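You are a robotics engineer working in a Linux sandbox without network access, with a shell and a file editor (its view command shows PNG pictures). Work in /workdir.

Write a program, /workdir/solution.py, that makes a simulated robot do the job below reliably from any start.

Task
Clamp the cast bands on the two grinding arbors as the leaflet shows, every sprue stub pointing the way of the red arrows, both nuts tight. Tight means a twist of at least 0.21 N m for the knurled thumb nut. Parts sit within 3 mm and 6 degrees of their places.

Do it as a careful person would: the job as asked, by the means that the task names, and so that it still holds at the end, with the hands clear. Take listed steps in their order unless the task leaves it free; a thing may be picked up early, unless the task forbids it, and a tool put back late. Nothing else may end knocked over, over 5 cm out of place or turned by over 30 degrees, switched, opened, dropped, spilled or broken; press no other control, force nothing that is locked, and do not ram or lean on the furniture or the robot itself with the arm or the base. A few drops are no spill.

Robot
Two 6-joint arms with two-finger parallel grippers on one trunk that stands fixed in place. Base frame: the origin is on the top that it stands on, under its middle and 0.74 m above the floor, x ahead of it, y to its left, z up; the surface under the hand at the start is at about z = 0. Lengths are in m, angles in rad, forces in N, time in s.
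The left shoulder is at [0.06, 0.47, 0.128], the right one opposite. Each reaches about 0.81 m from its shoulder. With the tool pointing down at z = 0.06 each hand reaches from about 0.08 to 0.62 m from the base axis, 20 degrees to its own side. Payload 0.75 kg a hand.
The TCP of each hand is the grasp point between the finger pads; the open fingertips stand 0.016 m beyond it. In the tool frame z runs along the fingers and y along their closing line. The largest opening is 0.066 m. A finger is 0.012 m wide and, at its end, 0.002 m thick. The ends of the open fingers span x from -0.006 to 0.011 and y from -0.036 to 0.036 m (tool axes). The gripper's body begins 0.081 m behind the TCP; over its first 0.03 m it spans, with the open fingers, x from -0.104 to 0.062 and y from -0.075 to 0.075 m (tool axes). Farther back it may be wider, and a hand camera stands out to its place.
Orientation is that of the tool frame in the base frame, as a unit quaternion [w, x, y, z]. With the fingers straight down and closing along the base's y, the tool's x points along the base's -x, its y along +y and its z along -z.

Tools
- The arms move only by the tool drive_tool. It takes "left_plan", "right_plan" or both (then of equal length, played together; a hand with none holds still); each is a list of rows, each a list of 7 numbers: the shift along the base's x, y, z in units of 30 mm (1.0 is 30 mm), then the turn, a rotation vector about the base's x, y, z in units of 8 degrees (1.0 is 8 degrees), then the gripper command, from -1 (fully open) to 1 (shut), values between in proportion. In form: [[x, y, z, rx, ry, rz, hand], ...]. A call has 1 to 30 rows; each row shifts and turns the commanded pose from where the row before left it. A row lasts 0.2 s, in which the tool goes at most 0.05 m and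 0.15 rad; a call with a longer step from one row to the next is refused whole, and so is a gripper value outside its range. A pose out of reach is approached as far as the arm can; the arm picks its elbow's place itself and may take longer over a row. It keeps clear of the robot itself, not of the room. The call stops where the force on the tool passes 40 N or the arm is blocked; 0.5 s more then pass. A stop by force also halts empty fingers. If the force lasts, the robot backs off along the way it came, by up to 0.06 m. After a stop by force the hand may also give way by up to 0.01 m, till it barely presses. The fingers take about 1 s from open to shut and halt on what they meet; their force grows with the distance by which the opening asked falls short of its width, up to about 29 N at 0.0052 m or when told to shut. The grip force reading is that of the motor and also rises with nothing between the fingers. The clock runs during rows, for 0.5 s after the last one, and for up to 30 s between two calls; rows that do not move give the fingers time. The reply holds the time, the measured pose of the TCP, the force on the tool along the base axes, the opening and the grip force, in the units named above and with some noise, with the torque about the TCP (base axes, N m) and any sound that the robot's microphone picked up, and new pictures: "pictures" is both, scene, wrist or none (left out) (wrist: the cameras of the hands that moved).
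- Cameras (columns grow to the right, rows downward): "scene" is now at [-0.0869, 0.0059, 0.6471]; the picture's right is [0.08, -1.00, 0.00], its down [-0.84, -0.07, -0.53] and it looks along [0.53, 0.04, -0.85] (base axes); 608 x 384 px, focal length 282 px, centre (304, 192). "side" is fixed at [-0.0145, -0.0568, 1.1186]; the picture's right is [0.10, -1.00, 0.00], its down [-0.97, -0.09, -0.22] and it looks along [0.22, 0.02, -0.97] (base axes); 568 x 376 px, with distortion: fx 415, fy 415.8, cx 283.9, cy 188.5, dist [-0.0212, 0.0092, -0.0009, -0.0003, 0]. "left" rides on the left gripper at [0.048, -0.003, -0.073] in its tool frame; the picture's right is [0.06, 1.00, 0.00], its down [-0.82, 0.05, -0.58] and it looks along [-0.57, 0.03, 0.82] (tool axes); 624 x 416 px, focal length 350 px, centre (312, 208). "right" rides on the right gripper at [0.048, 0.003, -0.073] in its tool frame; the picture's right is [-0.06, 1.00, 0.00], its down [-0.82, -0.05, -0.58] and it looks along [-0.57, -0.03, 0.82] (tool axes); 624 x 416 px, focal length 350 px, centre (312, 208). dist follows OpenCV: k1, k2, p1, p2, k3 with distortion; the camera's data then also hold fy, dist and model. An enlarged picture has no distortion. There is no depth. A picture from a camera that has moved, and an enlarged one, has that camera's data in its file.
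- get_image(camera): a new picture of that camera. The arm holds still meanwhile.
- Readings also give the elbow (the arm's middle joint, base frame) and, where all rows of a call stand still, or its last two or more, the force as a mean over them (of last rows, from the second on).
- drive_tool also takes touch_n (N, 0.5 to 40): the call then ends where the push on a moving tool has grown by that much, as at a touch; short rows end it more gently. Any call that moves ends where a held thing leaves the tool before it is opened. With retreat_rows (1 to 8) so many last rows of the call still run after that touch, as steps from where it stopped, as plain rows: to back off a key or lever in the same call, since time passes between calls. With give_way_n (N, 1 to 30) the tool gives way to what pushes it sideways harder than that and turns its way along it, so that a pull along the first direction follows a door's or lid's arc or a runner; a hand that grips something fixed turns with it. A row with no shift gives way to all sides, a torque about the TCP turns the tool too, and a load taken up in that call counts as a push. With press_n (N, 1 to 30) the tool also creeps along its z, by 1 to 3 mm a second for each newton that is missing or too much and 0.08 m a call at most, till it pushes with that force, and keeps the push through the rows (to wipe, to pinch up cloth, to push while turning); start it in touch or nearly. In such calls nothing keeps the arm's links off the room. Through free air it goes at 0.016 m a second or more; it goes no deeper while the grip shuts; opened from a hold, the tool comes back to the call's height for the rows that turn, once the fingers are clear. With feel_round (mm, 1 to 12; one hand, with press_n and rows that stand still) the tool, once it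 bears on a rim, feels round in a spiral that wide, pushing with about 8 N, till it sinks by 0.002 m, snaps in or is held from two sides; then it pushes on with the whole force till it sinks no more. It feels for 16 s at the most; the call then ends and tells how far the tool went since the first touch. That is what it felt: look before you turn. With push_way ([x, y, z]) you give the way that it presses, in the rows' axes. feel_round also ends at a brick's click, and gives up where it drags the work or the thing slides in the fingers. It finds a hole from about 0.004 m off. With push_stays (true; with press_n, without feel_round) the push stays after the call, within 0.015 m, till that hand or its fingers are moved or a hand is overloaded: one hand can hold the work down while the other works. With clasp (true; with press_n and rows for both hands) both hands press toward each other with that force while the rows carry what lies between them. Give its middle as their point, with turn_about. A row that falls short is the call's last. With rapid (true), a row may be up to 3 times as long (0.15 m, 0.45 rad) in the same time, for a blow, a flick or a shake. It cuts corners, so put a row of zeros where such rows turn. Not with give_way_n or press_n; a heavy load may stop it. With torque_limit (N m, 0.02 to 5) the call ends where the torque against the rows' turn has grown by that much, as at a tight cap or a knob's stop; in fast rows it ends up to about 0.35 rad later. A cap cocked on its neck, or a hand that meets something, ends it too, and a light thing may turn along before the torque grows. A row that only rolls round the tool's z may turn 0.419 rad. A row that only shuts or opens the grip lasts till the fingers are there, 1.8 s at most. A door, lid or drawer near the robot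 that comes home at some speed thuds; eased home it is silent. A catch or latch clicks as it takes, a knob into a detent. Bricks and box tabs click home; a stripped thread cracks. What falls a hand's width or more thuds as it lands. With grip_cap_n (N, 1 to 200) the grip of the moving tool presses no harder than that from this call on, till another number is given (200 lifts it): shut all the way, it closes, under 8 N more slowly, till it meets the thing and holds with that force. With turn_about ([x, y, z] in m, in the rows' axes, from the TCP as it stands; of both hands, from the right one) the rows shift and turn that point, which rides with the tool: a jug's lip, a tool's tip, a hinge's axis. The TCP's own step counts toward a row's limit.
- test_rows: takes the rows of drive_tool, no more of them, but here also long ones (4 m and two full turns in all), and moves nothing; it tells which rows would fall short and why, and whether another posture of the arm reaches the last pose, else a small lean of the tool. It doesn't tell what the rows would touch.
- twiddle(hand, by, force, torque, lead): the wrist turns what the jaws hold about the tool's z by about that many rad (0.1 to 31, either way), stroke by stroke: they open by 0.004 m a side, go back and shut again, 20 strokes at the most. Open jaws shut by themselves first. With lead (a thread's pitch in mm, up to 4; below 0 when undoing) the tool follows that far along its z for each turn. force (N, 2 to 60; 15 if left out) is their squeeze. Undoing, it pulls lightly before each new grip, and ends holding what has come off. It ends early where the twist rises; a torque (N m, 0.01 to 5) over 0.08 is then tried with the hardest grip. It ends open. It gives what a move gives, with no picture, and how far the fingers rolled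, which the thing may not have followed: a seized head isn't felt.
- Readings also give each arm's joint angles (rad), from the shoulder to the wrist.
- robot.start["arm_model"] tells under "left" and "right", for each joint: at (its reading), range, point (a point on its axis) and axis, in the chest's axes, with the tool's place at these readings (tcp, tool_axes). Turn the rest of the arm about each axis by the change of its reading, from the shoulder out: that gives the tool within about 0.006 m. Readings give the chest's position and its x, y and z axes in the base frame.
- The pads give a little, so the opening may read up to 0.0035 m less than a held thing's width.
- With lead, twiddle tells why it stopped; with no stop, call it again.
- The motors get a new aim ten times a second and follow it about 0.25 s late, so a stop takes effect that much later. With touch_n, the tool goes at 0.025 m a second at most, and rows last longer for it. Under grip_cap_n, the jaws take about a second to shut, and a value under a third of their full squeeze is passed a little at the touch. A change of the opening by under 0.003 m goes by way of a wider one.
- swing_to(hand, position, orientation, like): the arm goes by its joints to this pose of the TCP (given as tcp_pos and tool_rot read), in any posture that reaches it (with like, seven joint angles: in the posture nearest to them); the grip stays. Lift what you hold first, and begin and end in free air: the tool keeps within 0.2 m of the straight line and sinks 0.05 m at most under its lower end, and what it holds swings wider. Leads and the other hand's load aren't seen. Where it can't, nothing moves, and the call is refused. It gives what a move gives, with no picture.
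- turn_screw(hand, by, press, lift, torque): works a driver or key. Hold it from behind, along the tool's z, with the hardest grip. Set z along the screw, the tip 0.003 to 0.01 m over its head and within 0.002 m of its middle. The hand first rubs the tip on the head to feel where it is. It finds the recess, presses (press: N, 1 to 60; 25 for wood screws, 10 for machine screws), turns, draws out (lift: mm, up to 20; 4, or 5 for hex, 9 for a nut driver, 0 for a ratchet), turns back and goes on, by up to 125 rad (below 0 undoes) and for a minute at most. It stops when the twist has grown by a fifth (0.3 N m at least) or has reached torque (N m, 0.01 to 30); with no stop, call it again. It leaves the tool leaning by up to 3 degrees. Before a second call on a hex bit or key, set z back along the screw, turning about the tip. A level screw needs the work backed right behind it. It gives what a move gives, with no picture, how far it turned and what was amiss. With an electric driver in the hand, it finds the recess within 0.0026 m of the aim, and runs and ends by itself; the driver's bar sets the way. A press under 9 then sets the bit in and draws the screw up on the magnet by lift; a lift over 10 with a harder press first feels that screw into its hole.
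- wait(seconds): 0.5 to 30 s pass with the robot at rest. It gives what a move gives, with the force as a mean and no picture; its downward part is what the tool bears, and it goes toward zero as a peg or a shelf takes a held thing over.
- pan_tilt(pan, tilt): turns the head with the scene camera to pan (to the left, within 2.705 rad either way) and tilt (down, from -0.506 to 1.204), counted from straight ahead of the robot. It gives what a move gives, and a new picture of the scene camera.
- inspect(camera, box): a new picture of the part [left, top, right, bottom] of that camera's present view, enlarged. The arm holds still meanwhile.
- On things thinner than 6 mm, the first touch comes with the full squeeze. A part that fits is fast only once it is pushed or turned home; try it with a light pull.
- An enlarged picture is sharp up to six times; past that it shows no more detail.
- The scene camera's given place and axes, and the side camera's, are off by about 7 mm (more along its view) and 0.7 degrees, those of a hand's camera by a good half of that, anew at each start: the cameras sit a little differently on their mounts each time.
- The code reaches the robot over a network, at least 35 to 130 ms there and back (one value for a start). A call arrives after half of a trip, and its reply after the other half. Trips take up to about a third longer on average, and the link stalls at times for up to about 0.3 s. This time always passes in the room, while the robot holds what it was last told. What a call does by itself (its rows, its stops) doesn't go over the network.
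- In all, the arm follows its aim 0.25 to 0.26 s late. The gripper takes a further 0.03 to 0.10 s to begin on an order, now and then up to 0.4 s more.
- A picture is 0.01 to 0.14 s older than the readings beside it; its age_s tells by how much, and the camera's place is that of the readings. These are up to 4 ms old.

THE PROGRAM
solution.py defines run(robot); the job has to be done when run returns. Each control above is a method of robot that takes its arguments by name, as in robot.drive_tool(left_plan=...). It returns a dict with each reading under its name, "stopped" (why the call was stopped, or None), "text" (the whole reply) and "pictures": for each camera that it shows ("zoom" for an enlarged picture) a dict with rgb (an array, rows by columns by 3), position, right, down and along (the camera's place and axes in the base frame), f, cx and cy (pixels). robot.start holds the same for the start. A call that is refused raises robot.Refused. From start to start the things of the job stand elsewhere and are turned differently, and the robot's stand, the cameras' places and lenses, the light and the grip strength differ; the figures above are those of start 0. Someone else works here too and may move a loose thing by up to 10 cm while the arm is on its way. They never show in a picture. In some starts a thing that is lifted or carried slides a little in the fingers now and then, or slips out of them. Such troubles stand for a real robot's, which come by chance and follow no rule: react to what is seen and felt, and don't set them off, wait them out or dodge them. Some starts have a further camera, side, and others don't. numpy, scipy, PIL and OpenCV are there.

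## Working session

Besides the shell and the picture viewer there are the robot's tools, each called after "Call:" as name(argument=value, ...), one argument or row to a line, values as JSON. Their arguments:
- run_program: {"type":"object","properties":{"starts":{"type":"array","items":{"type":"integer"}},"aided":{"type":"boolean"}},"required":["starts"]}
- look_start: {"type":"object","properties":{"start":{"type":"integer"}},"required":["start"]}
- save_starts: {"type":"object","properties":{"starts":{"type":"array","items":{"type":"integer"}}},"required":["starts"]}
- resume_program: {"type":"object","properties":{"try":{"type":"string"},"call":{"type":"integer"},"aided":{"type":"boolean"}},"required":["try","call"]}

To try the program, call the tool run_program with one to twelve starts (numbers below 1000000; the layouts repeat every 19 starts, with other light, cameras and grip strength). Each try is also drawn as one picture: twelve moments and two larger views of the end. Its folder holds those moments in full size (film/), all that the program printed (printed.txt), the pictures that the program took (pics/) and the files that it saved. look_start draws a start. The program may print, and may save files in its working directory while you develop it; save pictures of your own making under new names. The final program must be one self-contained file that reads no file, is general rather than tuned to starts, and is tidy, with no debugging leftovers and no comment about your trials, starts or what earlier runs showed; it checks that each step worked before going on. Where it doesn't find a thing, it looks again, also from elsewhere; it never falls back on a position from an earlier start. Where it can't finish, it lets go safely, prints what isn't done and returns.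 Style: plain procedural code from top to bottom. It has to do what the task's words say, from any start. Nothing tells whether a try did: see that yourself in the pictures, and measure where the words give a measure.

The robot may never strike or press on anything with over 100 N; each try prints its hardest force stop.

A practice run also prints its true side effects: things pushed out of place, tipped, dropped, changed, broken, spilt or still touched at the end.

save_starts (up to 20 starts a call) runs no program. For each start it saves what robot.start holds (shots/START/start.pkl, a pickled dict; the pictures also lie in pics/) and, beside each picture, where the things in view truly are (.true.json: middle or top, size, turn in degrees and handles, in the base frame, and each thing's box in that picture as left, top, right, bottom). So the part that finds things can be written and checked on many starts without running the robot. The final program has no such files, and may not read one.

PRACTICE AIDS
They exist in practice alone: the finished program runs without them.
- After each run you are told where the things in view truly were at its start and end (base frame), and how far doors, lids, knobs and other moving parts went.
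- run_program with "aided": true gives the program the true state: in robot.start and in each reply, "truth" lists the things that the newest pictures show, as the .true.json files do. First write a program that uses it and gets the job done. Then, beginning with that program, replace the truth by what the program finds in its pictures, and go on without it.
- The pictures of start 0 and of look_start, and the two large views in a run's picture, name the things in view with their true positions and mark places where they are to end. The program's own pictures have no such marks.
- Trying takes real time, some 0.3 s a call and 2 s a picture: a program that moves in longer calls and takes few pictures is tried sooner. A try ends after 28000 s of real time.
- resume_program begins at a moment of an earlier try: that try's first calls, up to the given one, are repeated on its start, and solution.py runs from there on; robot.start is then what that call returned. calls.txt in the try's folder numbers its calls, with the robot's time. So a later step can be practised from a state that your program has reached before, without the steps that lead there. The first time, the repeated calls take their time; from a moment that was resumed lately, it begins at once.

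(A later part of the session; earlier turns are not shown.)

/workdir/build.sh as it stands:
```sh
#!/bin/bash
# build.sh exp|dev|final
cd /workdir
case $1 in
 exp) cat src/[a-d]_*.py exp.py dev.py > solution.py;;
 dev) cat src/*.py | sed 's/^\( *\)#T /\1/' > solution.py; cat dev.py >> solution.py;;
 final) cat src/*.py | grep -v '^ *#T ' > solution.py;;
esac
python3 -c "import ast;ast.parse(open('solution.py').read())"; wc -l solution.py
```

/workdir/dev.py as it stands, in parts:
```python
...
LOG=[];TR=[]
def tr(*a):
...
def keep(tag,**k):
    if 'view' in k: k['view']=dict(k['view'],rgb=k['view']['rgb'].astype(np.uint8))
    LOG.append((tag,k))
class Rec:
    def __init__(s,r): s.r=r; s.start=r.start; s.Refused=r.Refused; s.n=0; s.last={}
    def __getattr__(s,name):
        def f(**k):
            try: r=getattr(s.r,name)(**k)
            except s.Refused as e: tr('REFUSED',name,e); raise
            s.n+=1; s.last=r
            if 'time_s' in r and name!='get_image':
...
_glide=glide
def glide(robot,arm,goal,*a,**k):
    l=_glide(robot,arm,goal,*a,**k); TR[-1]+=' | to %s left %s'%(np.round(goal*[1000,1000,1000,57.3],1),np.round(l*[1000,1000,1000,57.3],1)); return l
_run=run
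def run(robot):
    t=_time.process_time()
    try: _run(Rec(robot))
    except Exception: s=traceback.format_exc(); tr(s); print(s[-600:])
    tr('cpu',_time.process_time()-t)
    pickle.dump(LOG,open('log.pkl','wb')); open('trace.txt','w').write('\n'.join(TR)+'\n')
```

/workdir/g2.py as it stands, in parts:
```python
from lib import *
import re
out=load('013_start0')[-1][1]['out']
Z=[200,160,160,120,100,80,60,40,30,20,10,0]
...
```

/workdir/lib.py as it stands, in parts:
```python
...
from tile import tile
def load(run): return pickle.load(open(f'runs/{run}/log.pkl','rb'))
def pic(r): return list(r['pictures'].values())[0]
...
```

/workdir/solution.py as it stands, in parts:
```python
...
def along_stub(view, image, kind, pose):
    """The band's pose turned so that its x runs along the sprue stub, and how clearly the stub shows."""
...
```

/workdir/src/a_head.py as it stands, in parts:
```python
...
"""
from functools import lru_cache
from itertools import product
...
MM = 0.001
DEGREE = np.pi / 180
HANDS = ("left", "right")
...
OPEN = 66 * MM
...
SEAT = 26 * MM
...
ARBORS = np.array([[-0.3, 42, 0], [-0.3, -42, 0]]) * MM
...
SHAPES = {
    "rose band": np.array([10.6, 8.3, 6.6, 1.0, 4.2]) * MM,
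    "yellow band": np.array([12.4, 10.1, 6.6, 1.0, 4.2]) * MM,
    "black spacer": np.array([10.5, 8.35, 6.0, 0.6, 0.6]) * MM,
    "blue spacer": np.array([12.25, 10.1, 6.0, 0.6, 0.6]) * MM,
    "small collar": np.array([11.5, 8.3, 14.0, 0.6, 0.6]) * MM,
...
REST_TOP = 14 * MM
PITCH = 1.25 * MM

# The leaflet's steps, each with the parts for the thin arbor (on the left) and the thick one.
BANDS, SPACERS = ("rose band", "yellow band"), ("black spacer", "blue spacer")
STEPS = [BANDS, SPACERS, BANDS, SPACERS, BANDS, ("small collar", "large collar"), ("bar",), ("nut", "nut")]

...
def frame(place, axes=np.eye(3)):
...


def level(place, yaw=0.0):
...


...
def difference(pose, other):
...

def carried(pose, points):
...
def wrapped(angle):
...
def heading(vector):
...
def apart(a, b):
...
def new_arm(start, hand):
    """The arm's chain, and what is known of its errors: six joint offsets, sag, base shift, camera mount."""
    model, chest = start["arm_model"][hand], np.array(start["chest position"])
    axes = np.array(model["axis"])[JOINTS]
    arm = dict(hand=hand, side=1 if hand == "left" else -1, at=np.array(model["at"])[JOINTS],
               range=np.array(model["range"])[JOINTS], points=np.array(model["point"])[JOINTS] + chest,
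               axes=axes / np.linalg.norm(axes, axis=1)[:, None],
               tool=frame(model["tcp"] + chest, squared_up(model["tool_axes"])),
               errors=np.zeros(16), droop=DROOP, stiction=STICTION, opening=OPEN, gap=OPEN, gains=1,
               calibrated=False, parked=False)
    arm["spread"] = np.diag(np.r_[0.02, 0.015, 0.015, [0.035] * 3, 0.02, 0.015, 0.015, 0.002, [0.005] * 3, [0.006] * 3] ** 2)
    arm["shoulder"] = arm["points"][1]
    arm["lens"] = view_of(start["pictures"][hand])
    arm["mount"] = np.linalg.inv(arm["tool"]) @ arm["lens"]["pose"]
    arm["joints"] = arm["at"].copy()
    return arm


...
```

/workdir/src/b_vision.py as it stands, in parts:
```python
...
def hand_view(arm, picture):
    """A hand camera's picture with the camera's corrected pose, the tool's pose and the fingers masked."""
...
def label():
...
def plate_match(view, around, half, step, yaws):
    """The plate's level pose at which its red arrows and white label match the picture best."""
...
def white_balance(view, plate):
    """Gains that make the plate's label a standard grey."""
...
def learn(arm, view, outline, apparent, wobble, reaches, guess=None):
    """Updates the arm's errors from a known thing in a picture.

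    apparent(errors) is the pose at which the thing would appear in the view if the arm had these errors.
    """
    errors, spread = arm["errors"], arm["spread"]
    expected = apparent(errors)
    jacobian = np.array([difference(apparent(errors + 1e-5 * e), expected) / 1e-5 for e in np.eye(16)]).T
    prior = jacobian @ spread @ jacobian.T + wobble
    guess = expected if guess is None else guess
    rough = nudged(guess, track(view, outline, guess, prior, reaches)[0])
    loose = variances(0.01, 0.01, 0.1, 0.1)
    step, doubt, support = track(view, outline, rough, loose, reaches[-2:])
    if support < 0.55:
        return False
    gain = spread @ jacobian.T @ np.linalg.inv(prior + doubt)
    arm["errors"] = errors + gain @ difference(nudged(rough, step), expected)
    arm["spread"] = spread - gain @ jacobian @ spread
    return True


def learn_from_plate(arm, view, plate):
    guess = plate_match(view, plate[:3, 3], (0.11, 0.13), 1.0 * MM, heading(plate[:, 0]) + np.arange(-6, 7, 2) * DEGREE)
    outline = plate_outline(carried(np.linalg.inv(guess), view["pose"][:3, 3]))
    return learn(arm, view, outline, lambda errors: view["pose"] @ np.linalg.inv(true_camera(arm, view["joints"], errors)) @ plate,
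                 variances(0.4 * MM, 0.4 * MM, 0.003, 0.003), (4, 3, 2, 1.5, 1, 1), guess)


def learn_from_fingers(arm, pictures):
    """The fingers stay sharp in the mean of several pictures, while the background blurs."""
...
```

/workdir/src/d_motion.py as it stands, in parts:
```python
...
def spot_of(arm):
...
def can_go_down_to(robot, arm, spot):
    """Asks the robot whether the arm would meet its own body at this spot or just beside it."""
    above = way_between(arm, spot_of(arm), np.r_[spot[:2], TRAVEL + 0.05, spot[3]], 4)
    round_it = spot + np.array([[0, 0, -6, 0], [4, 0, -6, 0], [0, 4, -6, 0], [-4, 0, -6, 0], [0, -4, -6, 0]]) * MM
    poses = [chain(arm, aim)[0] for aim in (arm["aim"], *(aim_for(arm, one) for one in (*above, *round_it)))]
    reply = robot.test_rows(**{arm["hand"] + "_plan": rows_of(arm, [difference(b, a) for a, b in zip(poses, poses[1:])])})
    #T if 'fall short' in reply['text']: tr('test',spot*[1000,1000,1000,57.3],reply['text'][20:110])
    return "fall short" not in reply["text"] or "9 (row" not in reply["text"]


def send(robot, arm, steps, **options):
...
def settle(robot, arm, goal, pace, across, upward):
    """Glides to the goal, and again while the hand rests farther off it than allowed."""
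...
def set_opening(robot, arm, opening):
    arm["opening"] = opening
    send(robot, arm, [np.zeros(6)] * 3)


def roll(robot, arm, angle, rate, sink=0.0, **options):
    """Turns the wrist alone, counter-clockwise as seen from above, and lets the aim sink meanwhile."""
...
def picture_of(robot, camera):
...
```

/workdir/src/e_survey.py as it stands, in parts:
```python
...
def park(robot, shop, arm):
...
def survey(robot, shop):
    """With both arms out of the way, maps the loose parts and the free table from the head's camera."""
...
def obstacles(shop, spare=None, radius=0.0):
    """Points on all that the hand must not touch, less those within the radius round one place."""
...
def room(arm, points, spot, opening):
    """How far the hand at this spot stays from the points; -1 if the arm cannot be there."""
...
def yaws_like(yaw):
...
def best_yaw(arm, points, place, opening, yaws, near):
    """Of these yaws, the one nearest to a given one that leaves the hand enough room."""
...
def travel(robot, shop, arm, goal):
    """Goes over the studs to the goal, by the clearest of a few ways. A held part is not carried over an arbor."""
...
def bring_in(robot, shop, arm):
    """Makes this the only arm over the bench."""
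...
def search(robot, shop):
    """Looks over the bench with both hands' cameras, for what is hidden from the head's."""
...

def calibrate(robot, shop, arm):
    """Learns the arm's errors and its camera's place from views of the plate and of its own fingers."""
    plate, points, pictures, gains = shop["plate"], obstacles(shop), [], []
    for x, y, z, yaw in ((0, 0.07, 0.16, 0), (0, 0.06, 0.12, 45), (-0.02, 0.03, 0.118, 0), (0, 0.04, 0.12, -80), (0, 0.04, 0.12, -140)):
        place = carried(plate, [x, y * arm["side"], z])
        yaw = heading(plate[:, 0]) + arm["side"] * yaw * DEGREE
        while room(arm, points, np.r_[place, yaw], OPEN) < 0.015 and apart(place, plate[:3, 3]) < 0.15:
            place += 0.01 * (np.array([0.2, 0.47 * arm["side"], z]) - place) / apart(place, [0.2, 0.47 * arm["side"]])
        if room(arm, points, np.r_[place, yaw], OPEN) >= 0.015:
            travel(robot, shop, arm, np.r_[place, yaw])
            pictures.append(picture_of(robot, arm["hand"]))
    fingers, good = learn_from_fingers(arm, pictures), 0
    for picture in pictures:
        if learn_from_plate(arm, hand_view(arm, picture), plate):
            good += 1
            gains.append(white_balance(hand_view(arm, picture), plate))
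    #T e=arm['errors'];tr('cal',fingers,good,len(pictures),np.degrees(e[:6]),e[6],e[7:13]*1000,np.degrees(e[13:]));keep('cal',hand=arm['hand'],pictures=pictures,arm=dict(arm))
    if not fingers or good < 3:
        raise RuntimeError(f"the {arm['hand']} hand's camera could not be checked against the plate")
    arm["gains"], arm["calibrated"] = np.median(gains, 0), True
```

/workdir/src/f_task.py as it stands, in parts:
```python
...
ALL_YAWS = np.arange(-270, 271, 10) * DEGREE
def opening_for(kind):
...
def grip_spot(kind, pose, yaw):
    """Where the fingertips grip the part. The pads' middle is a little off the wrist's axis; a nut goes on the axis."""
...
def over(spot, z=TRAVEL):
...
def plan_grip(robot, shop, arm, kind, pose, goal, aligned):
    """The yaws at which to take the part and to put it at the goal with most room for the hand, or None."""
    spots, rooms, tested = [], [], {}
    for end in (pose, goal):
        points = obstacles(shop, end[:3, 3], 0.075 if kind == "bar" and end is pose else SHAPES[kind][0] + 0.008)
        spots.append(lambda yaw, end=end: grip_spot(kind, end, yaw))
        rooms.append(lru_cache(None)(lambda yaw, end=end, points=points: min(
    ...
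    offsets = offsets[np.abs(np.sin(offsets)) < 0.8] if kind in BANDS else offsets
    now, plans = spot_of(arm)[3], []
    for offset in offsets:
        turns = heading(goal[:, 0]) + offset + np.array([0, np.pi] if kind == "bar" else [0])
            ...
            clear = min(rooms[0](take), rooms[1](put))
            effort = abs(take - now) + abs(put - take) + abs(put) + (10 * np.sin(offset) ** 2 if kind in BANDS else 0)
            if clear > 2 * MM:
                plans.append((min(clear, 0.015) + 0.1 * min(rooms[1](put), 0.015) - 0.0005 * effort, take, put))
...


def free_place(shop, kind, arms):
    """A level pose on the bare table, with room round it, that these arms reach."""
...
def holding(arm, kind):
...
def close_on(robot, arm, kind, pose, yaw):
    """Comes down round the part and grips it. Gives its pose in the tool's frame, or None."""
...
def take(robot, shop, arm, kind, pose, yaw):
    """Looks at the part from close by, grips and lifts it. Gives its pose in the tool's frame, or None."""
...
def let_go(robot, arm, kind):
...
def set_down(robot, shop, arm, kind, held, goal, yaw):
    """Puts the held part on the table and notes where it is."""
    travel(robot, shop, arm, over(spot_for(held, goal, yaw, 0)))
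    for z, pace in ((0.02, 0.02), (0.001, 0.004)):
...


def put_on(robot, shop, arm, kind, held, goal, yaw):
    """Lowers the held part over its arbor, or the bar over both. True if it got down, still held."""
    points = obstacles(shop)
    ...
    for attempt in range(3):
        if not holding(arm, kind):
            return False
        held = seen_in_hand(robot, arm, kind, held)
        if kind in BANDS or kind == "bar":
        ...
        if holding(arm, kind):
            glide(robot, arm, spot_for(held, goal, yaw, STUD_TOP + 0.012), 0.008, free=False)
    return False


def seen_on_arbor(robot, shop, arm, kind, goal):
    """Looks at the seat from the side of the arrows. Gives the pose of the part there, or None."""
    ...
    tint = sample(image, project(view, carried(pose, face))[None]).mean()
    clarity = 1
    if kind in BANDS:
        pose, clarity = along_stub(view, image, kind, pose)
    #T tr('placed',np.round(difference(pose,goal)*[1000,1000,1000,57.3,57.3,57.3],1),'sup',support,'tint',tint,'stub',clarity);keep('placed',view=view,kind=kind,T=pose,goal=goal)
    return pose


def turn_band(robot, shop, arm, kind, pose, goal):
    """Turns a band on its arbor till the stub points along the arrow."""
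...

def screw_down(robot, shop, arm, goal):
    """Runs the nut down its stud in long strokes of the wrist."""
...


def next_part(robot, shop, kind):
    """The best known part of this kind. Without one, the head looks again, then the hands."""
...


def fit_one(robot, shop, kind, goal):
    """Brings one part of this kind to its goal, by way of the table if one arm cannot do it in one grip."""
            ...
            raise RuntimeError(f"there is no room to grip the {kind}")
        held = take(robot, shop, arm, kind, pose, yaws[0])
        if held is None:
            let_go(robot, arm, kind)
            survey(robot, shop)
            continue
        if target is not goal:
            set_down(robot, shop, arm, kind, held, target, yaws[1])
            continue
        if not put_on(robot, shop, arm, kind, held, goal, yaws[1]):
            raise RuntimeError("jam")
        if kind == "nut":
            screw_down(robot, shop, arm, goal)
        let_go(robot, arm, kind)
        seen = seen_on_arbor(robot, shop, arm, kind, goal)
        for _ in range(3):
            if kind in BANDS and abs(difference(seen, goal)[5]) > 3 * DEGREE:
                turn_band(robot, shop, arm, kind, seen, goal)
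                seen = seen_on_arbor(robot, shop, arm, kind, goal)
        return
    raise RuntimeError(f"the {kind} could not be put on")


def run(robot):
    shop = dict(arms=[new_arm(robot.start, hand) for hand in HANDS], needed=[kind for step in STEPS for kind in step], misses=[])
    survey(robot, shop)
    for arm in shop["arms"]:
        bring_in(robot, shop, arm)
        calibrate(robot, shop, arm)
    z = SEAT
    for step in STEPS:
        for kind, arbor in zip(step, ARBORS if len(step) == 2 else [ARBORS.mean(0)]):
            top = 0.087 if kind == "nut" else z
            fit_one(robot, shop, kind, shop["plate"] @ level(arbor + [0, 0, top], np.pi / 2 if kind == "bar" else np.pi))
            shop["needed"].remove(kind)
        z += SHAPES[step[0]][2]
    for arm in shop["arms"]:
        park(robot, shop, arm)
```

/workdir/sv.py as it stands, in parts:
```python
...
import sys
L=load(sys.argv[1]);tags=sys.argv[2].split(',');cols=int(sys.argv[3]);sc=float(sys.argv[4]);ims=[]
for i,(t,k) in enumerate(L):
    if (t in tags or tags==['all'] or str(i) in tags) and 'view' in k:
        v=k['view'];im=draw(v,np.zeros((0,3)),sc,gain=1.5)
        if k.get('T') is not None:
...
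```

```bash
cd /workdir && python3 - <<'EOF'
def sub(path,old,new):
    s=open(path).read(); assert s.count(old)==1,(path,old,s.count(old)); open(path,'w').write(s.replace(old,new))
def between(path,a,b,new):
    s=open(path).read(); i=s.index(a); j=s.index(b,i) if b else len(s); open(path,'w').write(s[:i]+new+s[j:])
sub('src/a_head.py','from functools','import re\nfrom functools')
sub('src/a_head.py','PITCH = 1.25 * MM\n','''PITCH = 1.25 * MM
THREAD_START = 87 * MM       # the nut's underside where the thread takes it
TIGHT = 0.21                 # N m
FIRM = 0.31                  # N m, the twist aimed at
''')
sub('src/d_motion.py','''    return "fall short" not in reply["text"] or "9 (row" not in reply["text"]''',
'''    short = re.search(r"(\\d+) \\(row", reply["text"])
    return short is None or int(short[1]) <= len(above)''')
between('src/e_survey.py','def calibrate(',None,'''def calibrate(robot, shop, arm):
    """Learns the arm's errors and its camera's place from views of the plate and of its own fingers."""
    plate, points, fingers, gains = shop["plate"], obstacles(shop), False, []
    for views in (((0, 0.07, 0.16, 0), (0, 0.06, 0.12, 45), (-0.02, 0.03, 0.118, 0), (0, 0.04, 0.12, -80), (0, 0.04, 0.12, -140)),
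                  ((0, 0.03, 0.14, -110), (0, 0.05, 0.14, -45), (-0.01, 0.0, 0.14, 0), (0, 0.04, 0.14, 25))):
        pictures = []
        for x, y, z, yaw in views:
            spot = np.r_[carried(plate, [x, y * arm["side"], z]), heading(plate[:, 0]) + arm["side"] * yaw * DEGREE]
            away = np.array([0.2, 0.47 * arm["side"]]) - spot[:2]
            while room(arm, points, spot, OPEN) < 0.015 and apart(spot, plate[:3, 3]) < 0.15:
                spot[:2] += 0.01 * away / np.linalg.norm(away)
            if room(arm, points, spot, OPEN) >= 0.015:
                travel(robot, shop, arm, spot)
                pictures.append(picture_of(robot, arm["hand"]))
        #T keep('cal0',arm=dict(arm),pictures=pictures,plate=plate)
        fingers = fingers or (len(pictures) > 2 and learn_from_fingers(arm, pictures))
        for searching in (True, False):
            for picture in list(pictures):
                if learn_from_plate(arm, hand_view(arm, picture), plate, searching):
                    gains.append(white_balance(hand_view(arm, picture), plate))
                    pictures = [other for other in pictures if other is not picture]
        #T e=arm['errors'];tr('cal',fingers,len(gains),len(pictures),np.degrees(e[:6]),e[6],e[7:13]*1000,np.degrees(e[13:]));keep('cal',arm=dict(arm))
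        if fingers and len(gains) > 3:
            break
    if not fingers or len(gains) < 3:
        raise RuntimeError(f"the {arm['hand']} hand's camera could not be checked against the plate")
    arm["gains"] = np.median(gains, 0)


''')
sub('src/a_head.py','''gains=1,
               calibrated=False, parked=False)''','''gains=1, parked=False)''')
sub('src/b_vision.py','''def learn_from_plate(arm, view, plate):
    guess = plate_match(view, plate[:3, 3], (0.11, 0.13), 1.0 * MM, heading(plate[:, 0]) + np.arange(-6, 7, 2) * DEGREE)
''','''def learn_from_plate(arm, view, plate, searching):
    yaws = heading(plate[:, 0]) + np.arange(-6, 7, 2) * DEGREE
    guess = plate_match(view, plate[:3, 3], (0.11, 0.13), MM, yaws) if searching else plate
''')
F='src/f_task.py'
sub(F,'''    now, plans = spot_of(arm)[3], []
''','''    failed = np.array([spot[3] for spot in shop["bad grips"] if apart(spot, pose[:3, 3]) < 0.01])
    now, plans = spot_of(arm)[3], []
''')
sub(F,'''            if clear > 2 * MM:''','''            effort += 10 * np.sum(np.abs(wrapped(failed - take)) < 0.4)
            if clear > 2 * MM:''')
sub(F,'''    clarity = 1
    if kind in BANDS:
        pose, clarity = along_stub(view, image, kind, pose)
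''','''    pose, clarity = along_stub(view, image, kind, pose) if kind in BANDS else (pose, 1)
''')
sub(F,'''goal=goal)
    return pose
''','''goal=goal)
    there = np.abs(difference(pose, goal)[:3]).max() < 3.5 * MM and support > 0.5 and tint > 0.2 and clarity > 0.1
    return pose if there else None
''')
between(F,'def screw_down(','def next_part(','''def twist_after(robot, arm, angle):
    """Turns the wrist clockwise by a small step. Gives the torque against it, the joint's friction included."""
    return roll(robot, arm, -angle, 0.1)[arm["hand"] + "_ft_torque"][2]


def wring(robot, arm):
    """Grips the seated nut and turns on in small steps till it is firm or the fingers slip. Gives the hardest twist."""
    friction = np.median([twist_after(robot, arm, 2 * DEGREE) for _ in range(3)])
    set_opening(robot, arm, 0)
    twists = [0]
    while holding(arm, "nut") and len(twists) < 13 and max(twists) < FIRM and twists[-1] > max(twists) - 0.1:
        twists.append(twist_after(robot, arm, 2 * DEGREE) - friction)
    #T tr('wring',friction,np.round(twists,2))
    return max(twists)


def screw_down(robot, shop, arm, goal):
    """Runs the held nut down its stud in long strokes of the wrist, then tightens it. Gives the twist reached."""
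    points = obstacles(shop, goal[:3, 3], 0.016)
    grip = np.r_[goal[:2, 3], THREAD_START]
    clear = np.array([room(arm, points, np.r_[grip, yaw], opening_for("nut")) > 0.012 for yaw in ALL_YAWS])
    runs = ndimage.label(clear)[0]
    span = ALL_YAWS[runs == np.bincount(runs, clear).argmax()]
    #T tr('span',span[0],span[-1]);keep('state',arm=dict(arm),shop=dict(shop,arms=[dict(a) for a in shop['arms']]),goal=goal,n=robot.n)
    twists, seated, turned = [0], False, 0
    while turned < 12 * 2 * np.pi and len(twists) < 7:
        start = spot_of(arm)[3]
        if seated:
            twists.append(wring(robot, arm))
            if max(twists) >= FIRM or sum(twist > TIGHT + 0.02 for twist in twists) >= 2:
                break
            seated = max(twists[-2:]) > 0.08 or len(twists) % 2 == 0
        else:
            set_opening(robot, arm, 0)
            if not holding(arm, "nut"):
                break
            angle = max(0.3, start - span[0])
            seated = bool(roll(robot, arm, -angle, 0.4, angle / (2 * np.pi) * PITCH, torque_limit=0.12)["stopped"])
            turned += max(0.5, start - spot_of(arm)[3])
            #T tr('stroke',spot_of(arm)*[1000,1000,1000,57.3],turned/6.283)
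            #T if seated: keep('state',arm=dict(arm),shop=dict(shop,arms=[dict(a) for a in shop['arms']]),goal=goal,n=robot.n)
        set_opening(robot, arm, opening_for("nut"))
        if not seated or spot_of(arm)[3] < span[0] + 0.6:
            roll(robot, arm, span[-1] - spot_of(arm)[3], 0.44)
        if np.abs(spot_of(arm)[:3] - grip).max() > (0.7 if seated else 1.2) * MM:
            settle(robot, arm, np.r_[grip, spot_of(arm)[3]], 0.003, (0.9 if seated else 1.5) * MM, 1.5 * MM)
    return max(twists)


def finish_nut(robot, shop, arm, goal):
    twist = screw_down(robot, shop, arm, goal)
    let_go(robot, arm, "nut")
    if twist < TIGHT or seen_on_arbor(robot, shop, arm, "nut", goal) is None:
        raise RuntimeError(f"a nut is not down on the bar and tight (twist {twist:.2f} N m)")
    print(f"nut tightened to {twist:.2f} N m")


def finish_band(robot, shop, arm, kind, seen, goal):
    for attempt in range(4):
        if seen is not None and abs(difference(seen, goal)[5]) < (3 if attempt < 2 else 5) * DEGREE:
            return
        if seen is not None:
            turn_band(robot, shop, arm, kind, seen, goal)
        seen = seen_on_arbor(robot, shop, arm, kind, goal)
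    raise RuntimeError(f"the stub of a {kind} does not point along the arrow")


''')
between(F,'        held = take(robot, shop, arm, kind, pose, yaws[0])',None,'''        held = take(robot, shop, arm, kind, pose, yaws[0])
        if held is None:
            shop["bad grips"].append(grip_spot(kind, pose, yaws[0]))
            let_go(robot, arm, kind)
            survey(robot, shop)
        elif target is not goal:
            set_down(robot, shop, arm, kind, held, target, yaws[1])
        elif mount(robot, shop, arm, kind, held, goal, yaws[1]):
            return
    raise RuntimeError(f"the {kind} could not be put on")


def assemble(robot, shop):
    survey(robot, shop)
    for arm in shop["arms"]:
        bring_in(robot, shop, arm)
        calibrate(robot, shop, arm)
    z = SEAT
    for step in STEPS:
        for kind, arbor in zip(step, ARBORS if len(step) == 2 else [ARBORS.mean(0)]):
            fit_one(robot, shop, kind, shop["plate"] @ level(arbor + [0, 0, z], np.pi / 2 if kind == "bar" else np.pi))
            shop["needed"].remove(kind)
        z += SHAPES[step[0]][2]


def run(robot):
    shop = dict(arms=[new_arm(robot.start, hand) for hand in HANDS], needed=[kind for step in STEPS for kind in step], misses=[])
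    shop["bad grips"] = []
    try:
        assemble(robot, shop)
    except (RuntimeError, robot.Refused) as trouble:
        #T tr(traceback.format_exc())
        print(f"Stopped: {trouble}. Not done: {', '.join(shop['needed'])}.")
    for arm in shop["arms"]:
        if arm["opening"] == 0:
            set_opening(robot, arm, arm["gap"] + 12 * MM)
        park(robot, shop, arm)
''')
sub(F,'def next_part(','''def mount(robot, shop, arm, kind, held, goal, yaw):
    """Puts the held part in its place and checks it there. False if it has to be picked up anew."""
    stop = frame([*goal[:2, 3], THREAD_START], goal[:3, :3]) if kind == "nut" else goal
    held, down = put_on(robot, shop, arm, kind, held, stop, yaw)
    if not down and holding(arm, kind):
        set_down(robot, shop, arm, kind, held, free_place(shop, kind, [arm]), None)
        return False
    if not (down and kind == "nut"):
        let_go(robot, arm, kind)
        seen = seen_on_arbor(robot, shop, arm, kind, stop)
        if seen is None:
            survey(robot, shop)
            return False
        if kind in BANDS:
            finish_band(robot, shop, arm, kind, seen, goal)
        if kind == "nut":
            travel(robot, shop, arm, over(grip_spot(kind, stop, spot_of(arm)[3])))
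            close_on(robot, arm, kind, stop, spot_of(arm)[3])
    if kind == "nut":
        finish_nut(robot, shop, arm, goal)
    return True


def next_part(''')
sub(F,'''    """Puts the held part on the table and notes where it is."""
''','''    """Puts the held part on the table, at this yaw of the hand or else at any, and notes where it is."""
    if yaw is None:
        yaws = yaws_like(heading(goal[:, 0]) + np.array([0, np.pi])) if kind == "bar" else ALL_YAWS
        yaw = best_yaw(arm, obstacles(shop), goal[:3, 3], opening_for(kind), yaws, spot_of(arm)[3])
''')
sub(F,'True if it got down, still held."""','Gives its pose in the hand and whether it got down."""')
sub(F,'''        if not holding(arm, kind):
            return False
        held = seen''','''        if not holding(arm, kind):
            break
        held = seen''')
sub(F,'''            return True
        #T tr('JAM\'''','''            return held, True
        #T tr('JAM\'''')
sub(F,'''0.008, free=False)
    return False
''','''0.008, free=False)
    return held, False
''')
sub('src/d_motion.py','''    arm["opening"] = opening
    send(robot, arm, [np.zeros(6)] * 3)''','''    if opening != arm["opening"]:
        arm["opening"] = opening
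        send(robot, arm, [np.zeros(6)] * 3)''')
sub('dev.py','''    if 'view' in k: k['view']=dict(k['view'],rgb=k['view']['rgb'].astype(np.uint8))
    LOG.append((tag,k))''','''    LOG.append((tag,k))
def pack(x):
    if isinstance(x,dict): return {k:pack(v) for k,v in x.items()}
    if isinstance(x,list): return [pack(v) for v in x]
    if isinstance(x,np.ndarray) and x.ndim>1 and min(x.shape[:2])>300:
        if x.ndim==2: return ('IMG',cv2.imencode('.png',x.astype(np.uint8))[1].tobytes())
        return ('IMG',cv2.imencode('.jpg',np.clip(x+0.5*(x.dtype!=np.uint8),0,255).astype(np.uint8),[1,93,cv2.IMWRITE_JPEG_SAMPLING_FACTOR,cv2.IMWRITE_JPEG_SAMPLING_FACTOR_444])[1].tobytes())
    return x''')
sub('dev.py',"pickle.dump(LOG,","pickle.dump([(t,pack(k)) for t,k in LOG],")
sub('dev.py',"l=_glide(robot,arm,goal,*a,**k); TR[-1]+=","l=_glide(robot,arm,goal,*a,**k); TR[-1 if TR[-1].startswith('  #') else -2]+=")
sub('lib.py',"def load(run): return pickle.load(open(f'runs/{run}/log.pkl','rb'))",'''def unpack(x):
    if isinstance(x,dict): return {k:unpack(v) for k,v in x.items()}
    if isinstance(x,list): return [unpack(v) for v in x]
    if isinstance(x,tuple) and len(x)==2 and isinstance(x[0],str) and x[0]=='IMG':
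        im=cv2.imdecode(np.frombuffer(x[1],np.uint8),-1);return im.astype(np.float32) if im.ndim==3 else im
    return x
def raw(run): return pickle.load(open(f'/workdir/runs/{run}/log.pkl','rb'))
def load(run,tags=None): return [(t,unpack(k) if tags is None or t in tags else k) for t,k in raw(run)]''')
sub('sv.py',"L=load(sys.argv[1])","L=raw(sys.argv[1])")
sub('sv.py',"v=k['view'];","v=unpack(k['view']);")
EOF
./build.sh dev && python3 -m pyflakes solution.py 2>&1 | head; python3 -c "
import cv2;print(cv2.__version__,cv2.IMWRITE_JPEG_SAMPLING_FACTOR_444)"
```

```text
1368 solution.py
python3.13: No module named pyflakes
4.12.0 1118481
```

Call:
run_program(
  starts=[1,4,8,12,16,18],
)

```text
start 1: the program ran to its end; ended at 906 s after 595 calls; force stops 0; side effects: none; picture: runs/016_start1/film.png
truly, at the start (base frame, m): cast rose gold band middle [0.128, 0.192, 0.024], turned -17.0 degrees; blue spacer middle [0.156, 0.146, 0.024], turned -170.0 degrees; cast rose gold band middle [0.185, 0.102, 0.024], turned 137.0 degrees; small clamp collar middle [0.176, 0.225, 0.028], turned 8.0 degrees; cast yellow gold band middle [0.208, 0.181, 0.024], turned 61.0 degrees; black spacer middle [0.237, 0.133, 0.024], turned -146.0 degrees; cast yellow gold band middle [0.312, -0.19, 0.024], turned 58.0 degrees; black spacer middle [0.29, -0.242, 0.024], turned 5.0 degrees; cast yellow gold band middle [0.268, -0.294, 0.024], turned -148.0 degrees; blue spacer middle [0.367, -0.214, 0.024], turned -71.0 degrees; cast rose gold band middle [0.345, -0.267, 0.024], turned -124.0 degrees; large clamp collar middle [0.325, -0.316, 0.028], turned 83.0 degrees; orange bridge bar middle [0.385, -0.035, 0.018], turned -99.0 degrees; knurled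 thumb nut middle [0.357, 0.168, 0.008], turned 74.0 degrees; knurled thumb nut middle [0.058, -0.237, 0.008], turned -17.0 degrees; right ring board middle [0.318, -0.254, 0.012], turned -112.0 degrees
truly, at the end (base frame, m): cast rose gold band middle [0.266, 0.007, 0.041], turned 180.0 degrees; blue spacer middle [0.268, -0.077, 0.048], turned -159.0 degrees; cast rose gold band middle [0.266, 0.007, 0.054], turned -180.0 degrees; small clamp collar middle [0.268, 0.007, 0.064], turned 2.0 degrees; cast yellow gold band middle [0.266, -0.077, 0.029], turned 180.0 degrees; black spacer middle [0.268, 0.007, 0.048], turned -145.0 degrees; cast yellow gold band middle [0.266, -0.077, 0.054], turned 180.0 degrees; black spacer middle [0.268, 0.007, 0.035], turned 4.0 degrees; cast yellow gold band middle [0.266, -0.077, 0.041], turned -180.0 degrees; blue spacer middle [0.268, -0.077, 0.035], turned -72.0 degrees; cast rose gold band middle [0.266, 0.007, 0.029], turned 180.0 degrees; large clamp collar middle [0.268, -0.077, 0.064], turned 82.0 degrees; orange bridge bar middle [0.267, -0.036, 0.075], turned -90.0 degrees; knurled thumb nut middle [0.268, -0.077, 0.087], turned 98.0 degrees; knurled thumb nut middle [0.268, 0.007, 0.087], turned -165.0 degrees; right ring board middle [0.318, -0.255, 0.012], turned -113.0 degrees
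nut tightened to 0.43 N m
Stopped: a nut is not down on the bar and tight (twist 0.00 N m). Not done: nut.

start 4: the program ran to its end; ended at 364 s after 261 calls; force stops 0; side effects: none; picture: runs/016_start4/film.png
truly, at the start (base frame, m): cast rose gold band middle [0.26, 0.198, 0.024], turned -54.0 degrees; blue spacer middle [0.255, 0.145, 0.024], turned 153.0 degrees; cast rose gold band middle [0.251, 0.092, 0.024], turned 100.0 degrees; small clamp collar middle [0.319, 0.196, 0.028], turned -29.0 degrees; cast yellow gold band middle [0.317, 0.142, 0.024], turned 24.0 degrees; black spacer middle [0.311, 0.086, 0.024], turned 177.0 degrees; cast yellow gold band middle [0.119, -0.116, 0.024], turned 64.0 degrees; black spacer middle [0.103, -0.171, 0.024], turned 11.0 degrees; cast yellow gold band middle [0.086, -0.225, 0.024], turned -142.0 degrees; blue spacer middle [0.176, -0.134, 0.024], turned -65.0 degrees; cast rose gold band middle [0.16, -0.189, 0.024], turned -118.0 degrees; large clamp collar middle [0.146, -0.24, 0.028], turned 89.0 degrees; orange bridge bar middle [0.42, -0.043, 0.018], turned -84.0 degrees; knurled thumb nut middle [0.278, -0.16, 0.008], turned -41.0 degrees; knurled thumb nut middle [0.425, -0.229, 0.008], turned 17.0 degrees; wooden rest middle [0.42, -0.043, 0.007], turned -84.0 degrees
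truly, at the end (base frame, m): cast rose gold band middle [0.266, 0.007, 0.029], turned -180.0 degrees; blue spacer middle [0.268, -0.077, 0.035], turned -145.0 degrees; cast rose gold band middle [0.266, 0.007, 0.042], turned -180.0 degrees; small clamp collar middle [0.319, 0.196, 0.028], turned -29.0 degrees; cast yellow gold band middle [0.266, -0.077, 0.029], turned 180.0 degrees; black spacer middle [0.268, 0.007, 0.035], turned 178.0 degrees; cast yellow gold band middle [0.266, -0.077, 0.042], turned -180.0 degrees; black spacer middle [0.268, 0.007, 0.048], turned 2.0 degrees; cast yellow gold band middle [0.086, -0.225, 0.024], turned -142.0 degrees; blue spacer middle [0.268, -0.077, 0.048], turned -75.0 degrees; cast rose gold band middle [0.16, -0.189, 0.024], turned -118.0 degrees; large clamp collar middle [0.146, -0.24, 0.028], turned 89.0 degrees; orange bridge bar middle [0.42, -0.043, 0.018], turned -84.0 degrees; knurled thumb nut middle [0.278, -0.16, 0.008], turned -41.0 degrees; knurled thumb nut middle [0.425, -0.229, 0.008], turned 17.0 degrees; left ring board middle [0.285, 0.143, 0.012], turned -94.0 degrees
Stopped: there is no room to grip the rose band. Not done: rose band, yellow band, small collar, large collar, bar, nut, nut.

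start 8: the program ran to its end; ended at 712 s after 482 calls; force stops 0; side effects: none; picture: runs/016_start8/film.png
truly, at the start (base frame, m): cast rose gold band middle [0.298, 0.232, 0.024], turned -51.0 degrees; blue spacer middle [0.295, 0.179, 0.024], turned 156.0 degrees; cast rose gold band middle [0.294, 0.126, 0.024], turned 103.0 degrees; small clamp collar middle [0.356, 0.233, 0.028], turned -26.0 degrees; cast yellow gold band middle [0.357, 0.179, 0.024], turned 27.0 degrees; black spacer middle [0.355, 0.123, 0.024], turned -180.0 degrees; cast yellow gold band middle [0.244, -0.134, 0.024], turned 44.0 degrees; black spacer middle [0.211, -0.18, 0.024], turned -9.0 degrees; cast yellow gold band middle [0.177, -0.226, 0.024], turned -162.0 degrees; blue spacer middle [0.292, -0.171, 0.024], turned -85.0 degrees; cast rose gold band middle [0.258, -0.217, 0.024], turned -138.0 degrees; large clamp collar middle [0.227, -0.26, 0.028], turned 69.0 degrees; orange bridge bar middle [0.304, 0.005, 0.018], turned -94.0 degrees; knurled thumb nut middle [0.171, 0.304, 0.008], turned 155.0 degrees; knurled thumb nut middle [0.028, -0.102, 0.008], turned 11.0 degrees; wooden rest middle [0.304, 0.005, 0.007], turned -94.0 degrees
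truly, at the end (base frame, m): cast rose gold band middle [0.216, 0.057, 0.029], turned -179.0 degrees; blue spacer middle [0.218, -0.027, 0.036], turned 136.0 degrees; cast rose gold band middle [0.294, 0.126, 0.024], turned 103.0 degrees; small clamp collar middle [0.356, 0.233, 0.028], turned -26.0 degrees; cast yellow gold band middle [0.216, -0.027, 0.029], turned -177.0 degrees; black spacer middle [0.354, 0.123, 0.024], turned -180.0 degrees; cast yellow gold band middle [0.244, -0.135, 0.024], turned 44.0 degrees; black spacer middle [0.218, 0.057, 0.036], turned -40.0 degrees; cast yellow gold band middle [0.176, -0.226, 0.024], turned -162.0 degrees; blue spacer middle [0.12, 0.013, 0.003], turned -13.0 degrees; cast rose gold band middle [0.258, -0.217, 0.024], turned -138.0 degrees; large clamp collar middle [0.227, -0.26, 0.028], turned 69.0 degrees; orange bridge bar middle [0.304, 0.005, 0.018], turned -94.0 degrees; knurled thumb nut middle [0.171, 0.304, 0.008], turned 155.0 degrees; knurled thumb nut middle [0.028, -0.102, 0.008], turned 11.0 degrees; left ring board middle [0.325, 0.178, 0.012], turned -91.0 degrees
Stopped: the blue spacer could not be put on. Not done: blue spacer, rose band, yellow band, black spacer, blue spacer, rose band, yellow band, small collar, large collar, bar, nut, nut.

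start 12: the program ran to its end; ended at 807 s after 588 calls; force stops 0; side effects: none; picture: runs/016_start12/film.png
truly, at the start (base frame, m): cast rose gold band middle [0.172, 0.248, 0.024], turned -80.0 degrees; blue spacer middle [0.144, 0.202, 0.024], turned 127.0 degrees; cast rose gold band middle [0.117, 0.157, 0.024], turned 74.0 degrees; small clamp collar middle [0.224, 0.22, 0.028], turned -55.0 degrees; cast yellow gold band middle [0.198, 0.172, 0.024], turned -2.0 degrees; black spacer middle [0.168, 0.125, 0.024], turned 151.0 degrees; cast yellow gold band middle [0.151, -0.159, 0.024], turned 84.0 degrees; black spacer middle [0.154, -0.216, 0.024], turned 31.0 degrees; cast yellow gold band middle [0.157, -0.273, 0.024], turned -122.0 degrees; blue spacer middle [0.21, -0.157, 0.024], turned -45.0 degrees; cast rose gold band middle [0.214, -0.214, 0.024], turned -98.0 degrees; large clamp collar middle [0.218, -0.266, 0.028], turned 109.0 degrees; orange bridge bar middle [0.276, -0.029, 0.018], turned -82.0 degrees; knurled thumb nut middle [0.28, -0.177, 0.008], turned -13.0 degrees; knurled thumb nut middle [0.094, -0.035, 0.008], turned 50.0 degrees; leaflet middle [0.466, 0.002, 0.133], turned -91.0 degrees
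truly, at the end (base frame, m): cast rose gold band middle [0.166, 0.007, 0.041], turned 180.0 degrees; blue spacer middle [0.168, -0.077, 0.047], turned 127.0 degrees; cast rose gold band middle [0.166, 0.007, 0.053], turned 180.0 degrees; small clamp collar middle [0.168, 0.007, 0.063], turned -58.0 degrees; cast yellow gold band middle [0.166, -0.077, 0.029], turned -178.0 degrees; black spacer middle [0.168, 0.007, 0.035], turned 143.0 degrees; cast yellow gold band middle [0.166, -0.077, 0.041], turned 179.0 degrees; black spacer middle [0.168, 0.007, 0.047], turned 32.0 degrees; cast yellow gold band middle [0.166, -0.077, 0.054], turned -179.0 degrees; blue spacer middle [0.168, -0.077, 0.035], turned -30.0 degrees; cast rose gold band middle [0.166, 0.007, 0.029], turned 180.0 degrees; large clamp collar middle [0.168, -0.077, 0.064], turned 109.0 degrees; orange bridge bar middle [0.167, -0.035, 0.074], turned -90.0 degrees; knurled thumb nut middle [0.168, -0.077, 0.086], turned -110.0 degrees; knurled thumb nut middle [0.168, 0.007, 0.086], turned 86.0 degrees; right ring board middle [0.184, -0.214, 0.012], turned -86.0 degrees
nut tightened to 0.31 N m
nut tightened to 0.31 N m

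start 16: the program ran to its end; ended at 844 s after 573 calls; force stops 0; side effects: none; picture: runs/016_start16/film.png
truly, at the start (base frame, m): cast rose gold band middle [0.043, 0.214, 0.024], turned -37.0 degrees; blue spacer middle [0.054, 0.162, 0.024], turned 170.0 degrees; cast rose gold band middle [0.066, 0.11, 0.024], turned 117.0 degrees; small clamp collar middle [0.1, 0.229, 0.028], turned -12.0 degrees; cast yellow gold band middle [0.114, 0.177, 0.024], turned 41.0 degrees; black spacer middle [0.126, 0.122, 0.024], turned -166.0 degrees; cast yellow gold band middle [0.121, -0.216, 0.024], turned 90.0 degrees; black spacer middle [0.13, -0.272, 0.024], turned 37.0 degrees; cast yellow gold band middle [0.138, -0.328, 0.024], turned -116.0 degrees; blue spacer middle [0.18, -0.208, 0.024], turned -39.0 degrees; cast rose gold band middle [0.189, -0.264, 0.024], turned -92.0 degrees; large clamp collar middle [0.198, -0.316, 0.028], turned 115.0 degrees; orange bridge bar middle [0.286, 0.053, 0.018], turned -92.0 degrees; knurled thumb nut middle [0.244, 0.284, 0.008], turned -12.0 degrees; knurled thumb nut middle [0.244, -0.1, 0.008], turned -82.0 degrees; wooden rest middle [0.286, 0.053, 0.007], turned -92.0 degrees
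truly, at the end (base frame, m): cast rose gold band middle [0.166, 0.007, 0.041], turned -179.0 degrees; blue spacer middle [0.168, -0.077, 0.048], turned -143.0 degrees; cast rose gold band middle [0.166, 0.007, 0.054], turned 180.0 degrees; small clamp collar middle [0.168, 0.007, 0.064], turned -11.0 degrees; cast yellow gold band middle [0.166, -0.077, 0.029], turned 180.0 degrees; black spacer middle [0.168, 0.007, 0.048], turned -167.0 degrees; cast yellow gold band middle [0.166, -0.077, 0.054], turned 180.0 degrees; black spacer middle [0.168, 0.007, 0.035], turned 74.0 degrees; cast yellow gold band middle [0.166, -0.077, 0.041], turned -180.0 degrees; blue spacer middle [0.168, -0.077, 0.035], turned -38.0 degrees; cast rose gold band middle [0.166, 0.007, 0.029], turned 180.0 degrees; large clamp collar middle [0.168, -0.077, 0.064], turned 111.0 degrees; orange bridge bar middle [0.169, -0.036, 0.075], turned -90.0 degrees; knurled thumb nut middle [0.077, -0.068, 0.013], turned -42.0 degrees; knurled thumb nut middle [0.168, 0.007, 0.087], turned 94.0 degrees; right ring board middle [0.158, -0.268, 0.012], turned -80.0 degrees
nut tightened to 0.54 N m
Stopped: no nut was found. Not done: nut.

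start 18: the program ran to its end; ended at 845 s after 572 calls; force stops 0; side effects: none; picture: runs/016_start18/film.png
truly, at the start (base frame, m): cast rose gold band middle [0.115, 0.288, 0.024], turned -54.0 degrees; blue spacer middle [0.11, 0.235, 0.024], turned 153.0 degrees; cast rose gold band middle [0.105, 0.182, 0.024], turned 100.0 degrees; small clamp collar middle [0.173, 0.285, 0.028], turned -29.0 degrees; cast yellow gold band middle [0.171, 0.231, 0.024], turned 24.0 degrees; black spacer middle [0.165, 0.175, 0.024], turned 177.0 degrees; cast yellow gold band middle [0.073, -0.163, 0.024], turned 83.0 degrees; black spacer middle [0.076, -0.22, 0.024], turned 30.0 degrees; cast yellow gold band middle [0.078, -0.277, 0.024], turned -123.0 degrees; blue spacer middle [0.132, -0.162, 0.024], turned -46.0 degrees; cast rose gold band middle [0.135, -0.219, 0.024], turned -99.0 degrees; large clamp collar middle [0.139, -0.271, 0.028], turned 108.0 degrees; orange bridge bar middle [0.226, 0.057, 0.018], turned -102.0 degrees; knurled thumb nut middle [-0.049, 0.227, 0.008], turned 160.0 degrees; knurled thumb nut middle [0.233, 0.229, 0.008], turned 109.0 degrees; left ring board middle [0.14, 0.233, 0.012], turned -94.0 degrees
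truly, at the end (base frame, m): cast rose gold band middle [0.116, 0.057, 0.029], turned -180.0 degrees; blue spacer middle [0.118, -0.027, 0.036], turned 152.0 degrees; cast rose gold band middle [0.116, 0.057, 0.053], turned -179.0 degrees; small clamp collar middle [0.118, 0.057, 0.063], turned -35.0 degrees; cast yellow gold band middle [0.116, -0.027, 0.042], turned -179.0 degrees; black spacer middle [0.118, 0.057, 0.047], turned 179.0 degrees; cast yellow gold band middle [0.116, -0.027, 0.029], turned -179.0 degrees; black spacer middle [0.118, 0.057, 0.035], turned 22.0 degrees; cast yellow gold band middle [0.115, -0.027, 0.054], turned -179.0 degrees; blue spacer middle [0.118, -0.026, 0.048], turned -44.0 degrees; cast rose gold band middle [0.116, 0.057, 0.041], turned 179.0 degrees; large clamp collar middle [0.118, -0.027, 0.064], turned 109.0 degrees; orange bridge bar middle [0.118, 0.016, 0.075], turned 90.0 degrees; knurled thumb nut middle [0.118, -0.027, 0.087], turned 14.0 degrees; knurled thumb nut middle [0.118, 0.057, 0.086], turned -41.0 degrees; left ring board middle [0.14, 0.234, 0.012], turned -94.0 degrees
nut tightened to 0.32 N m
nut tightened to 0.32 N m
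```

```bash
cd /workdir; ls -la runs/016*/log.pkl | awk '{print $5,$9}'
```

```text
4838614 runs/016_start1/log.pkl
4931867 runs/016_start12/log.pkl
7073062 runs/016_start16/log.pkl
5332566 runs/016_start18/log.pkl
2823444 runs/016_start4/log.pkl
4924744 runs/016_start8/log.pkl
```

```bash
cd /workdir && S='s/F \[[^]]*\] //'; echo START1; python3 tv.py 016_start1 578 600 all | grep -v "^travel" | sed "$S" | cut -c1-150 | head -16; echo START4; python3 tv.py 016_start4 240 262 | cut -c1-170 | grep -v "^ *$" | head -9; echo START8;  python3 tv.py 016_start8 215 300 | cut -c1-150 | head -12; echo START16; python3 tv.py 016_start16 all 2>/dev/null >/dev/null; python3 tv.py 016_start16 0 999 all | awk '/===== nut/{p++} p==2' | grep -v "^travel" | cut -c1-190 | sed -n '1,32p'; grep -h "^wring" runs/016*/trace.txt | tr -s ' '
```

```text
START1
#578 858.5 r T -0.07 gap 0.0382 0.1
#579 859.7 r T 0.02 gap 0.0382 0.2 | to [259.6 -85.7 87. 228.6] left [-0.8 -1.2 -1. -0.7]
#580 861.2 r T -0.09 gap 0.0266 33.1
#581 867.2 r T 0.11 gap 0.0266 32.8
stroke [259.62 -84.80 88.65 -98.76] 10.32
#582 868.5 r T 0.15 gap 0.0386 0.0
#583 871.9 r T -0.11 gap 0.0386 0.0
#584 873.2 r T -0.04 gap 0.0267 33.0
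#585 878.0 r T 0.12 gap 0.0267 33.0
stroke [259.58 -85.84 87.97 -98.42] 11.23
#586 879.3 r T 0.02 gap 0.0386 0.2
#587 882.7 r T -0.13 gap 0.0386 0.2
#588 884.2 r T -0.07 gap 0.0269 32.1
#589 891.0 r T 0.14 gap 0.0269 32.8
stroke [259.57 -85.34 87.97 -98.34] 12.13
#590 892.3 r T 0.07 gap 0.0388 0.0
START4
locate blue spacer [175.02 -141.77 22.08] lvl 0.02 score 0.92 sup 0.98 [(1.24), (0.79), (0.42)]
held [2.64 0.13 16.93] change [-1. 0.1 -0.4 -0.2 0.4 0.] [(0.96), (0.94)]
placed [-0.6 -0.7 1.2 -0. -0.3 -0.] sup 0.95 tint 0.90 stub 1
===== rose band right [0.159 -0.195 0.021] attempt 0
locate rose band [162.96 -195.19 10.06] lvl 0.01 score 0.80 sup 0.75 [(0.76), (0.95), (0.73)]
stub -122.50 0.36
free [168. -40. 0.] 0.05
Traceback (most recent call last):
File "solution.py", line 1322, in run
START8
JAM [0.89 -0.61 -4.86 -2.31]
free [120. 16. 0.] 0.05
===== blue spacer right [0.1209 0.0167 0.] attempt 3
locate blue spacer [121.04 17.24 0.71] lvl 0 score 0.95 sup 0.80 [(0.44), (0.87), (1.08)]
plan [-60.35 0.] 0.01 0.02 0.02
locate blue spacer [120.19 17.18 0.72] lvl 0 score 0.96 sup 0.93 [(0.31), (0.56), (1.21)]
held [2.62 0.13 16.86] change [0.5 0.1 -1.1 -0.2 -0.8 -0.] [(0.96), (0.93)]
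JAM [1.20 0.07 -4.05 -5.03]
held [2.58 0.18 16.83] change [-0. 0.1 -0. -0.2 -0.4 -0.] [(0.97), (0.97)]
JAM [0.41 -0.43 -4.80 1.68]
held [2.58 0.19 16.82] change [-0. 0. -0. -0.1 -0.1 -0.] [(0.96), (0.97)]
JAM [1.06 -0.24 -4.19 0.96]
START16
===== nut left [0.242 0.282 0.] attempt 0
#476 710.6 r F [5.9, 7.2, 1.2] T -0.08 gap 0.0382 0.1 | to [250.4 -240.4 118. -0.7] left [-3.5 2.1 -0.2 0.2]
#477 712.9 r F [0.6, -0.1, -6.0] T -0.06 gap 0.0382 0.0 | to [330. -430. 170. 0.] left [-1.8 2.2 0.2 0.6]
#478 713.7 swing r F [-6.5, -1.2, -4.0] T 0.03 gap 0.0382 0.1
#479 715.9 l F [1.8, 0.4, 4.6] T -0.12 gap 0.038 0.2 | to [242. 282. 118. 0.] left [0.2 0.3 -0.4 -0.1]
locate nut [248.21 277.13 4.04] lvl 0 score 0.79 sup 1.0 [(1.16), (0.67)]
free [64. -80. 0.] 0.04
plan [69.99 50.] 0.01 0.01 0.01
#483 719.5 l F [-6.8, 5.0, -3.1] T -0.15 gap 0.038 0.1 | to [248.6 277.1 118. 70.] left [0.7 -1.9 2.2 0.]
#484 721.1 l F [1.2, -0.5, 3.7] T -0.08 gap 0.038 0.0 | to [248.6 277.1 42. 70.] left [-1. 1. -1.1 -0.5]
locate nut [248.51 276.10 5.22] lvl 0 score 0.75 sup 0.60 [(0.72), (0.69)]
#486 722.7 l F [0.9, -1.5, 3.3] T 0.07 gap 0.038 0.1 | to [248.8 277. 20.5 70.] left [0.2 1.1 -0.8 0.4]
#487 724.3 l F [0.6, -3.1, 4.1] T 0.08 gap 0.038 0.1 | to [248.8 277. 9. 70.] left [0. 0.7 -0.4 0.3]
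#488 725.9 l F [0.6, -1.2, 5.4] T -0.1 gap 0.0268 32.9
#489 727.6 l F [0.0, -0.5, -7.5] T 0.01 gap 0.0268 33.1 | to [247.8 277.3 23.9 69.7] left [-0.1 -1.2 -0.8 -0.1]
#490 729.4 l F [-1.6, 0.4, -6.7] T -0.05 gap 0.0268 32.9 | to [248. 278.5 118. 69.8] left [0.6 -1.5 -0.9 0.5]
#491 732.2 l F [-0.8, 12.0, -3.2] T -0.11 gap 0.0268 32.9 | to [118.5 21.2 118. 69.2] left [0.5 -3.3 -1.2 -0.4]
#492 733.9 l F [-0.5, 21.5, -4.5] T 0.16 gap 0.0268 33.0 | to [63.6 -80.5 118. 50.] left [-0.7 -1. 0.4 -0.2]
RESYNC [0.25 11.45 -22.54 2.34 13.98 -2.59]
#493 735.7 l F [0.7, -4.6, 2.7] T 0.11 gap 0.0268 32.5 | to [63.6 -80.5 26.9 50.] left [0.3 0.4 1.9 -0.2]
#494 737.5 l F [1.4, -2.4, 2.4] T 0.06 gap 0.0268 33.0 | to [63.6 -80.5 7.9 50.] left [0.3 1.3 -1.3 -0.2]
#495 739.0 l F [0.2, 7.8, 1.7] T 0.09 gap 0.0385 0.0
#496 741.0 l F [-0.1, 19.6, -5.2] T -0.02 gap 0.0385 0.1 | to [63.3 -80.2 118. 50.2] left [-1.5 1.3 -0. 0.2]
wring 0.14 [0. 0.43]
wring 0.09 [0. 0.03 0.07 0.13 0.17 0.28 0.3 0.31]
wring 0.13 [0. 0.07 0.09 0.12 0.13 0.16 0.19 0.16 0.21 0.18 0.2 0.2 0.24]
wring 0.1 [0. 0.21 0.17 0.12 0.17 0.1 ]
wring 0.09 [ 0. -0.02 0.09 0.11 0.12 0.18 0.2 0.24 0.31]
wring 0.09 [0. 0.54]
wring 0.15 [0. 0.1 0.11 0.17 0.18 0.22 0.26 0.29 0.28 0.28 0.32]
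wring 0.13 [0. 0.14 0.23 0.23 0.28 0.3 0.24 0.28 0.32]
```

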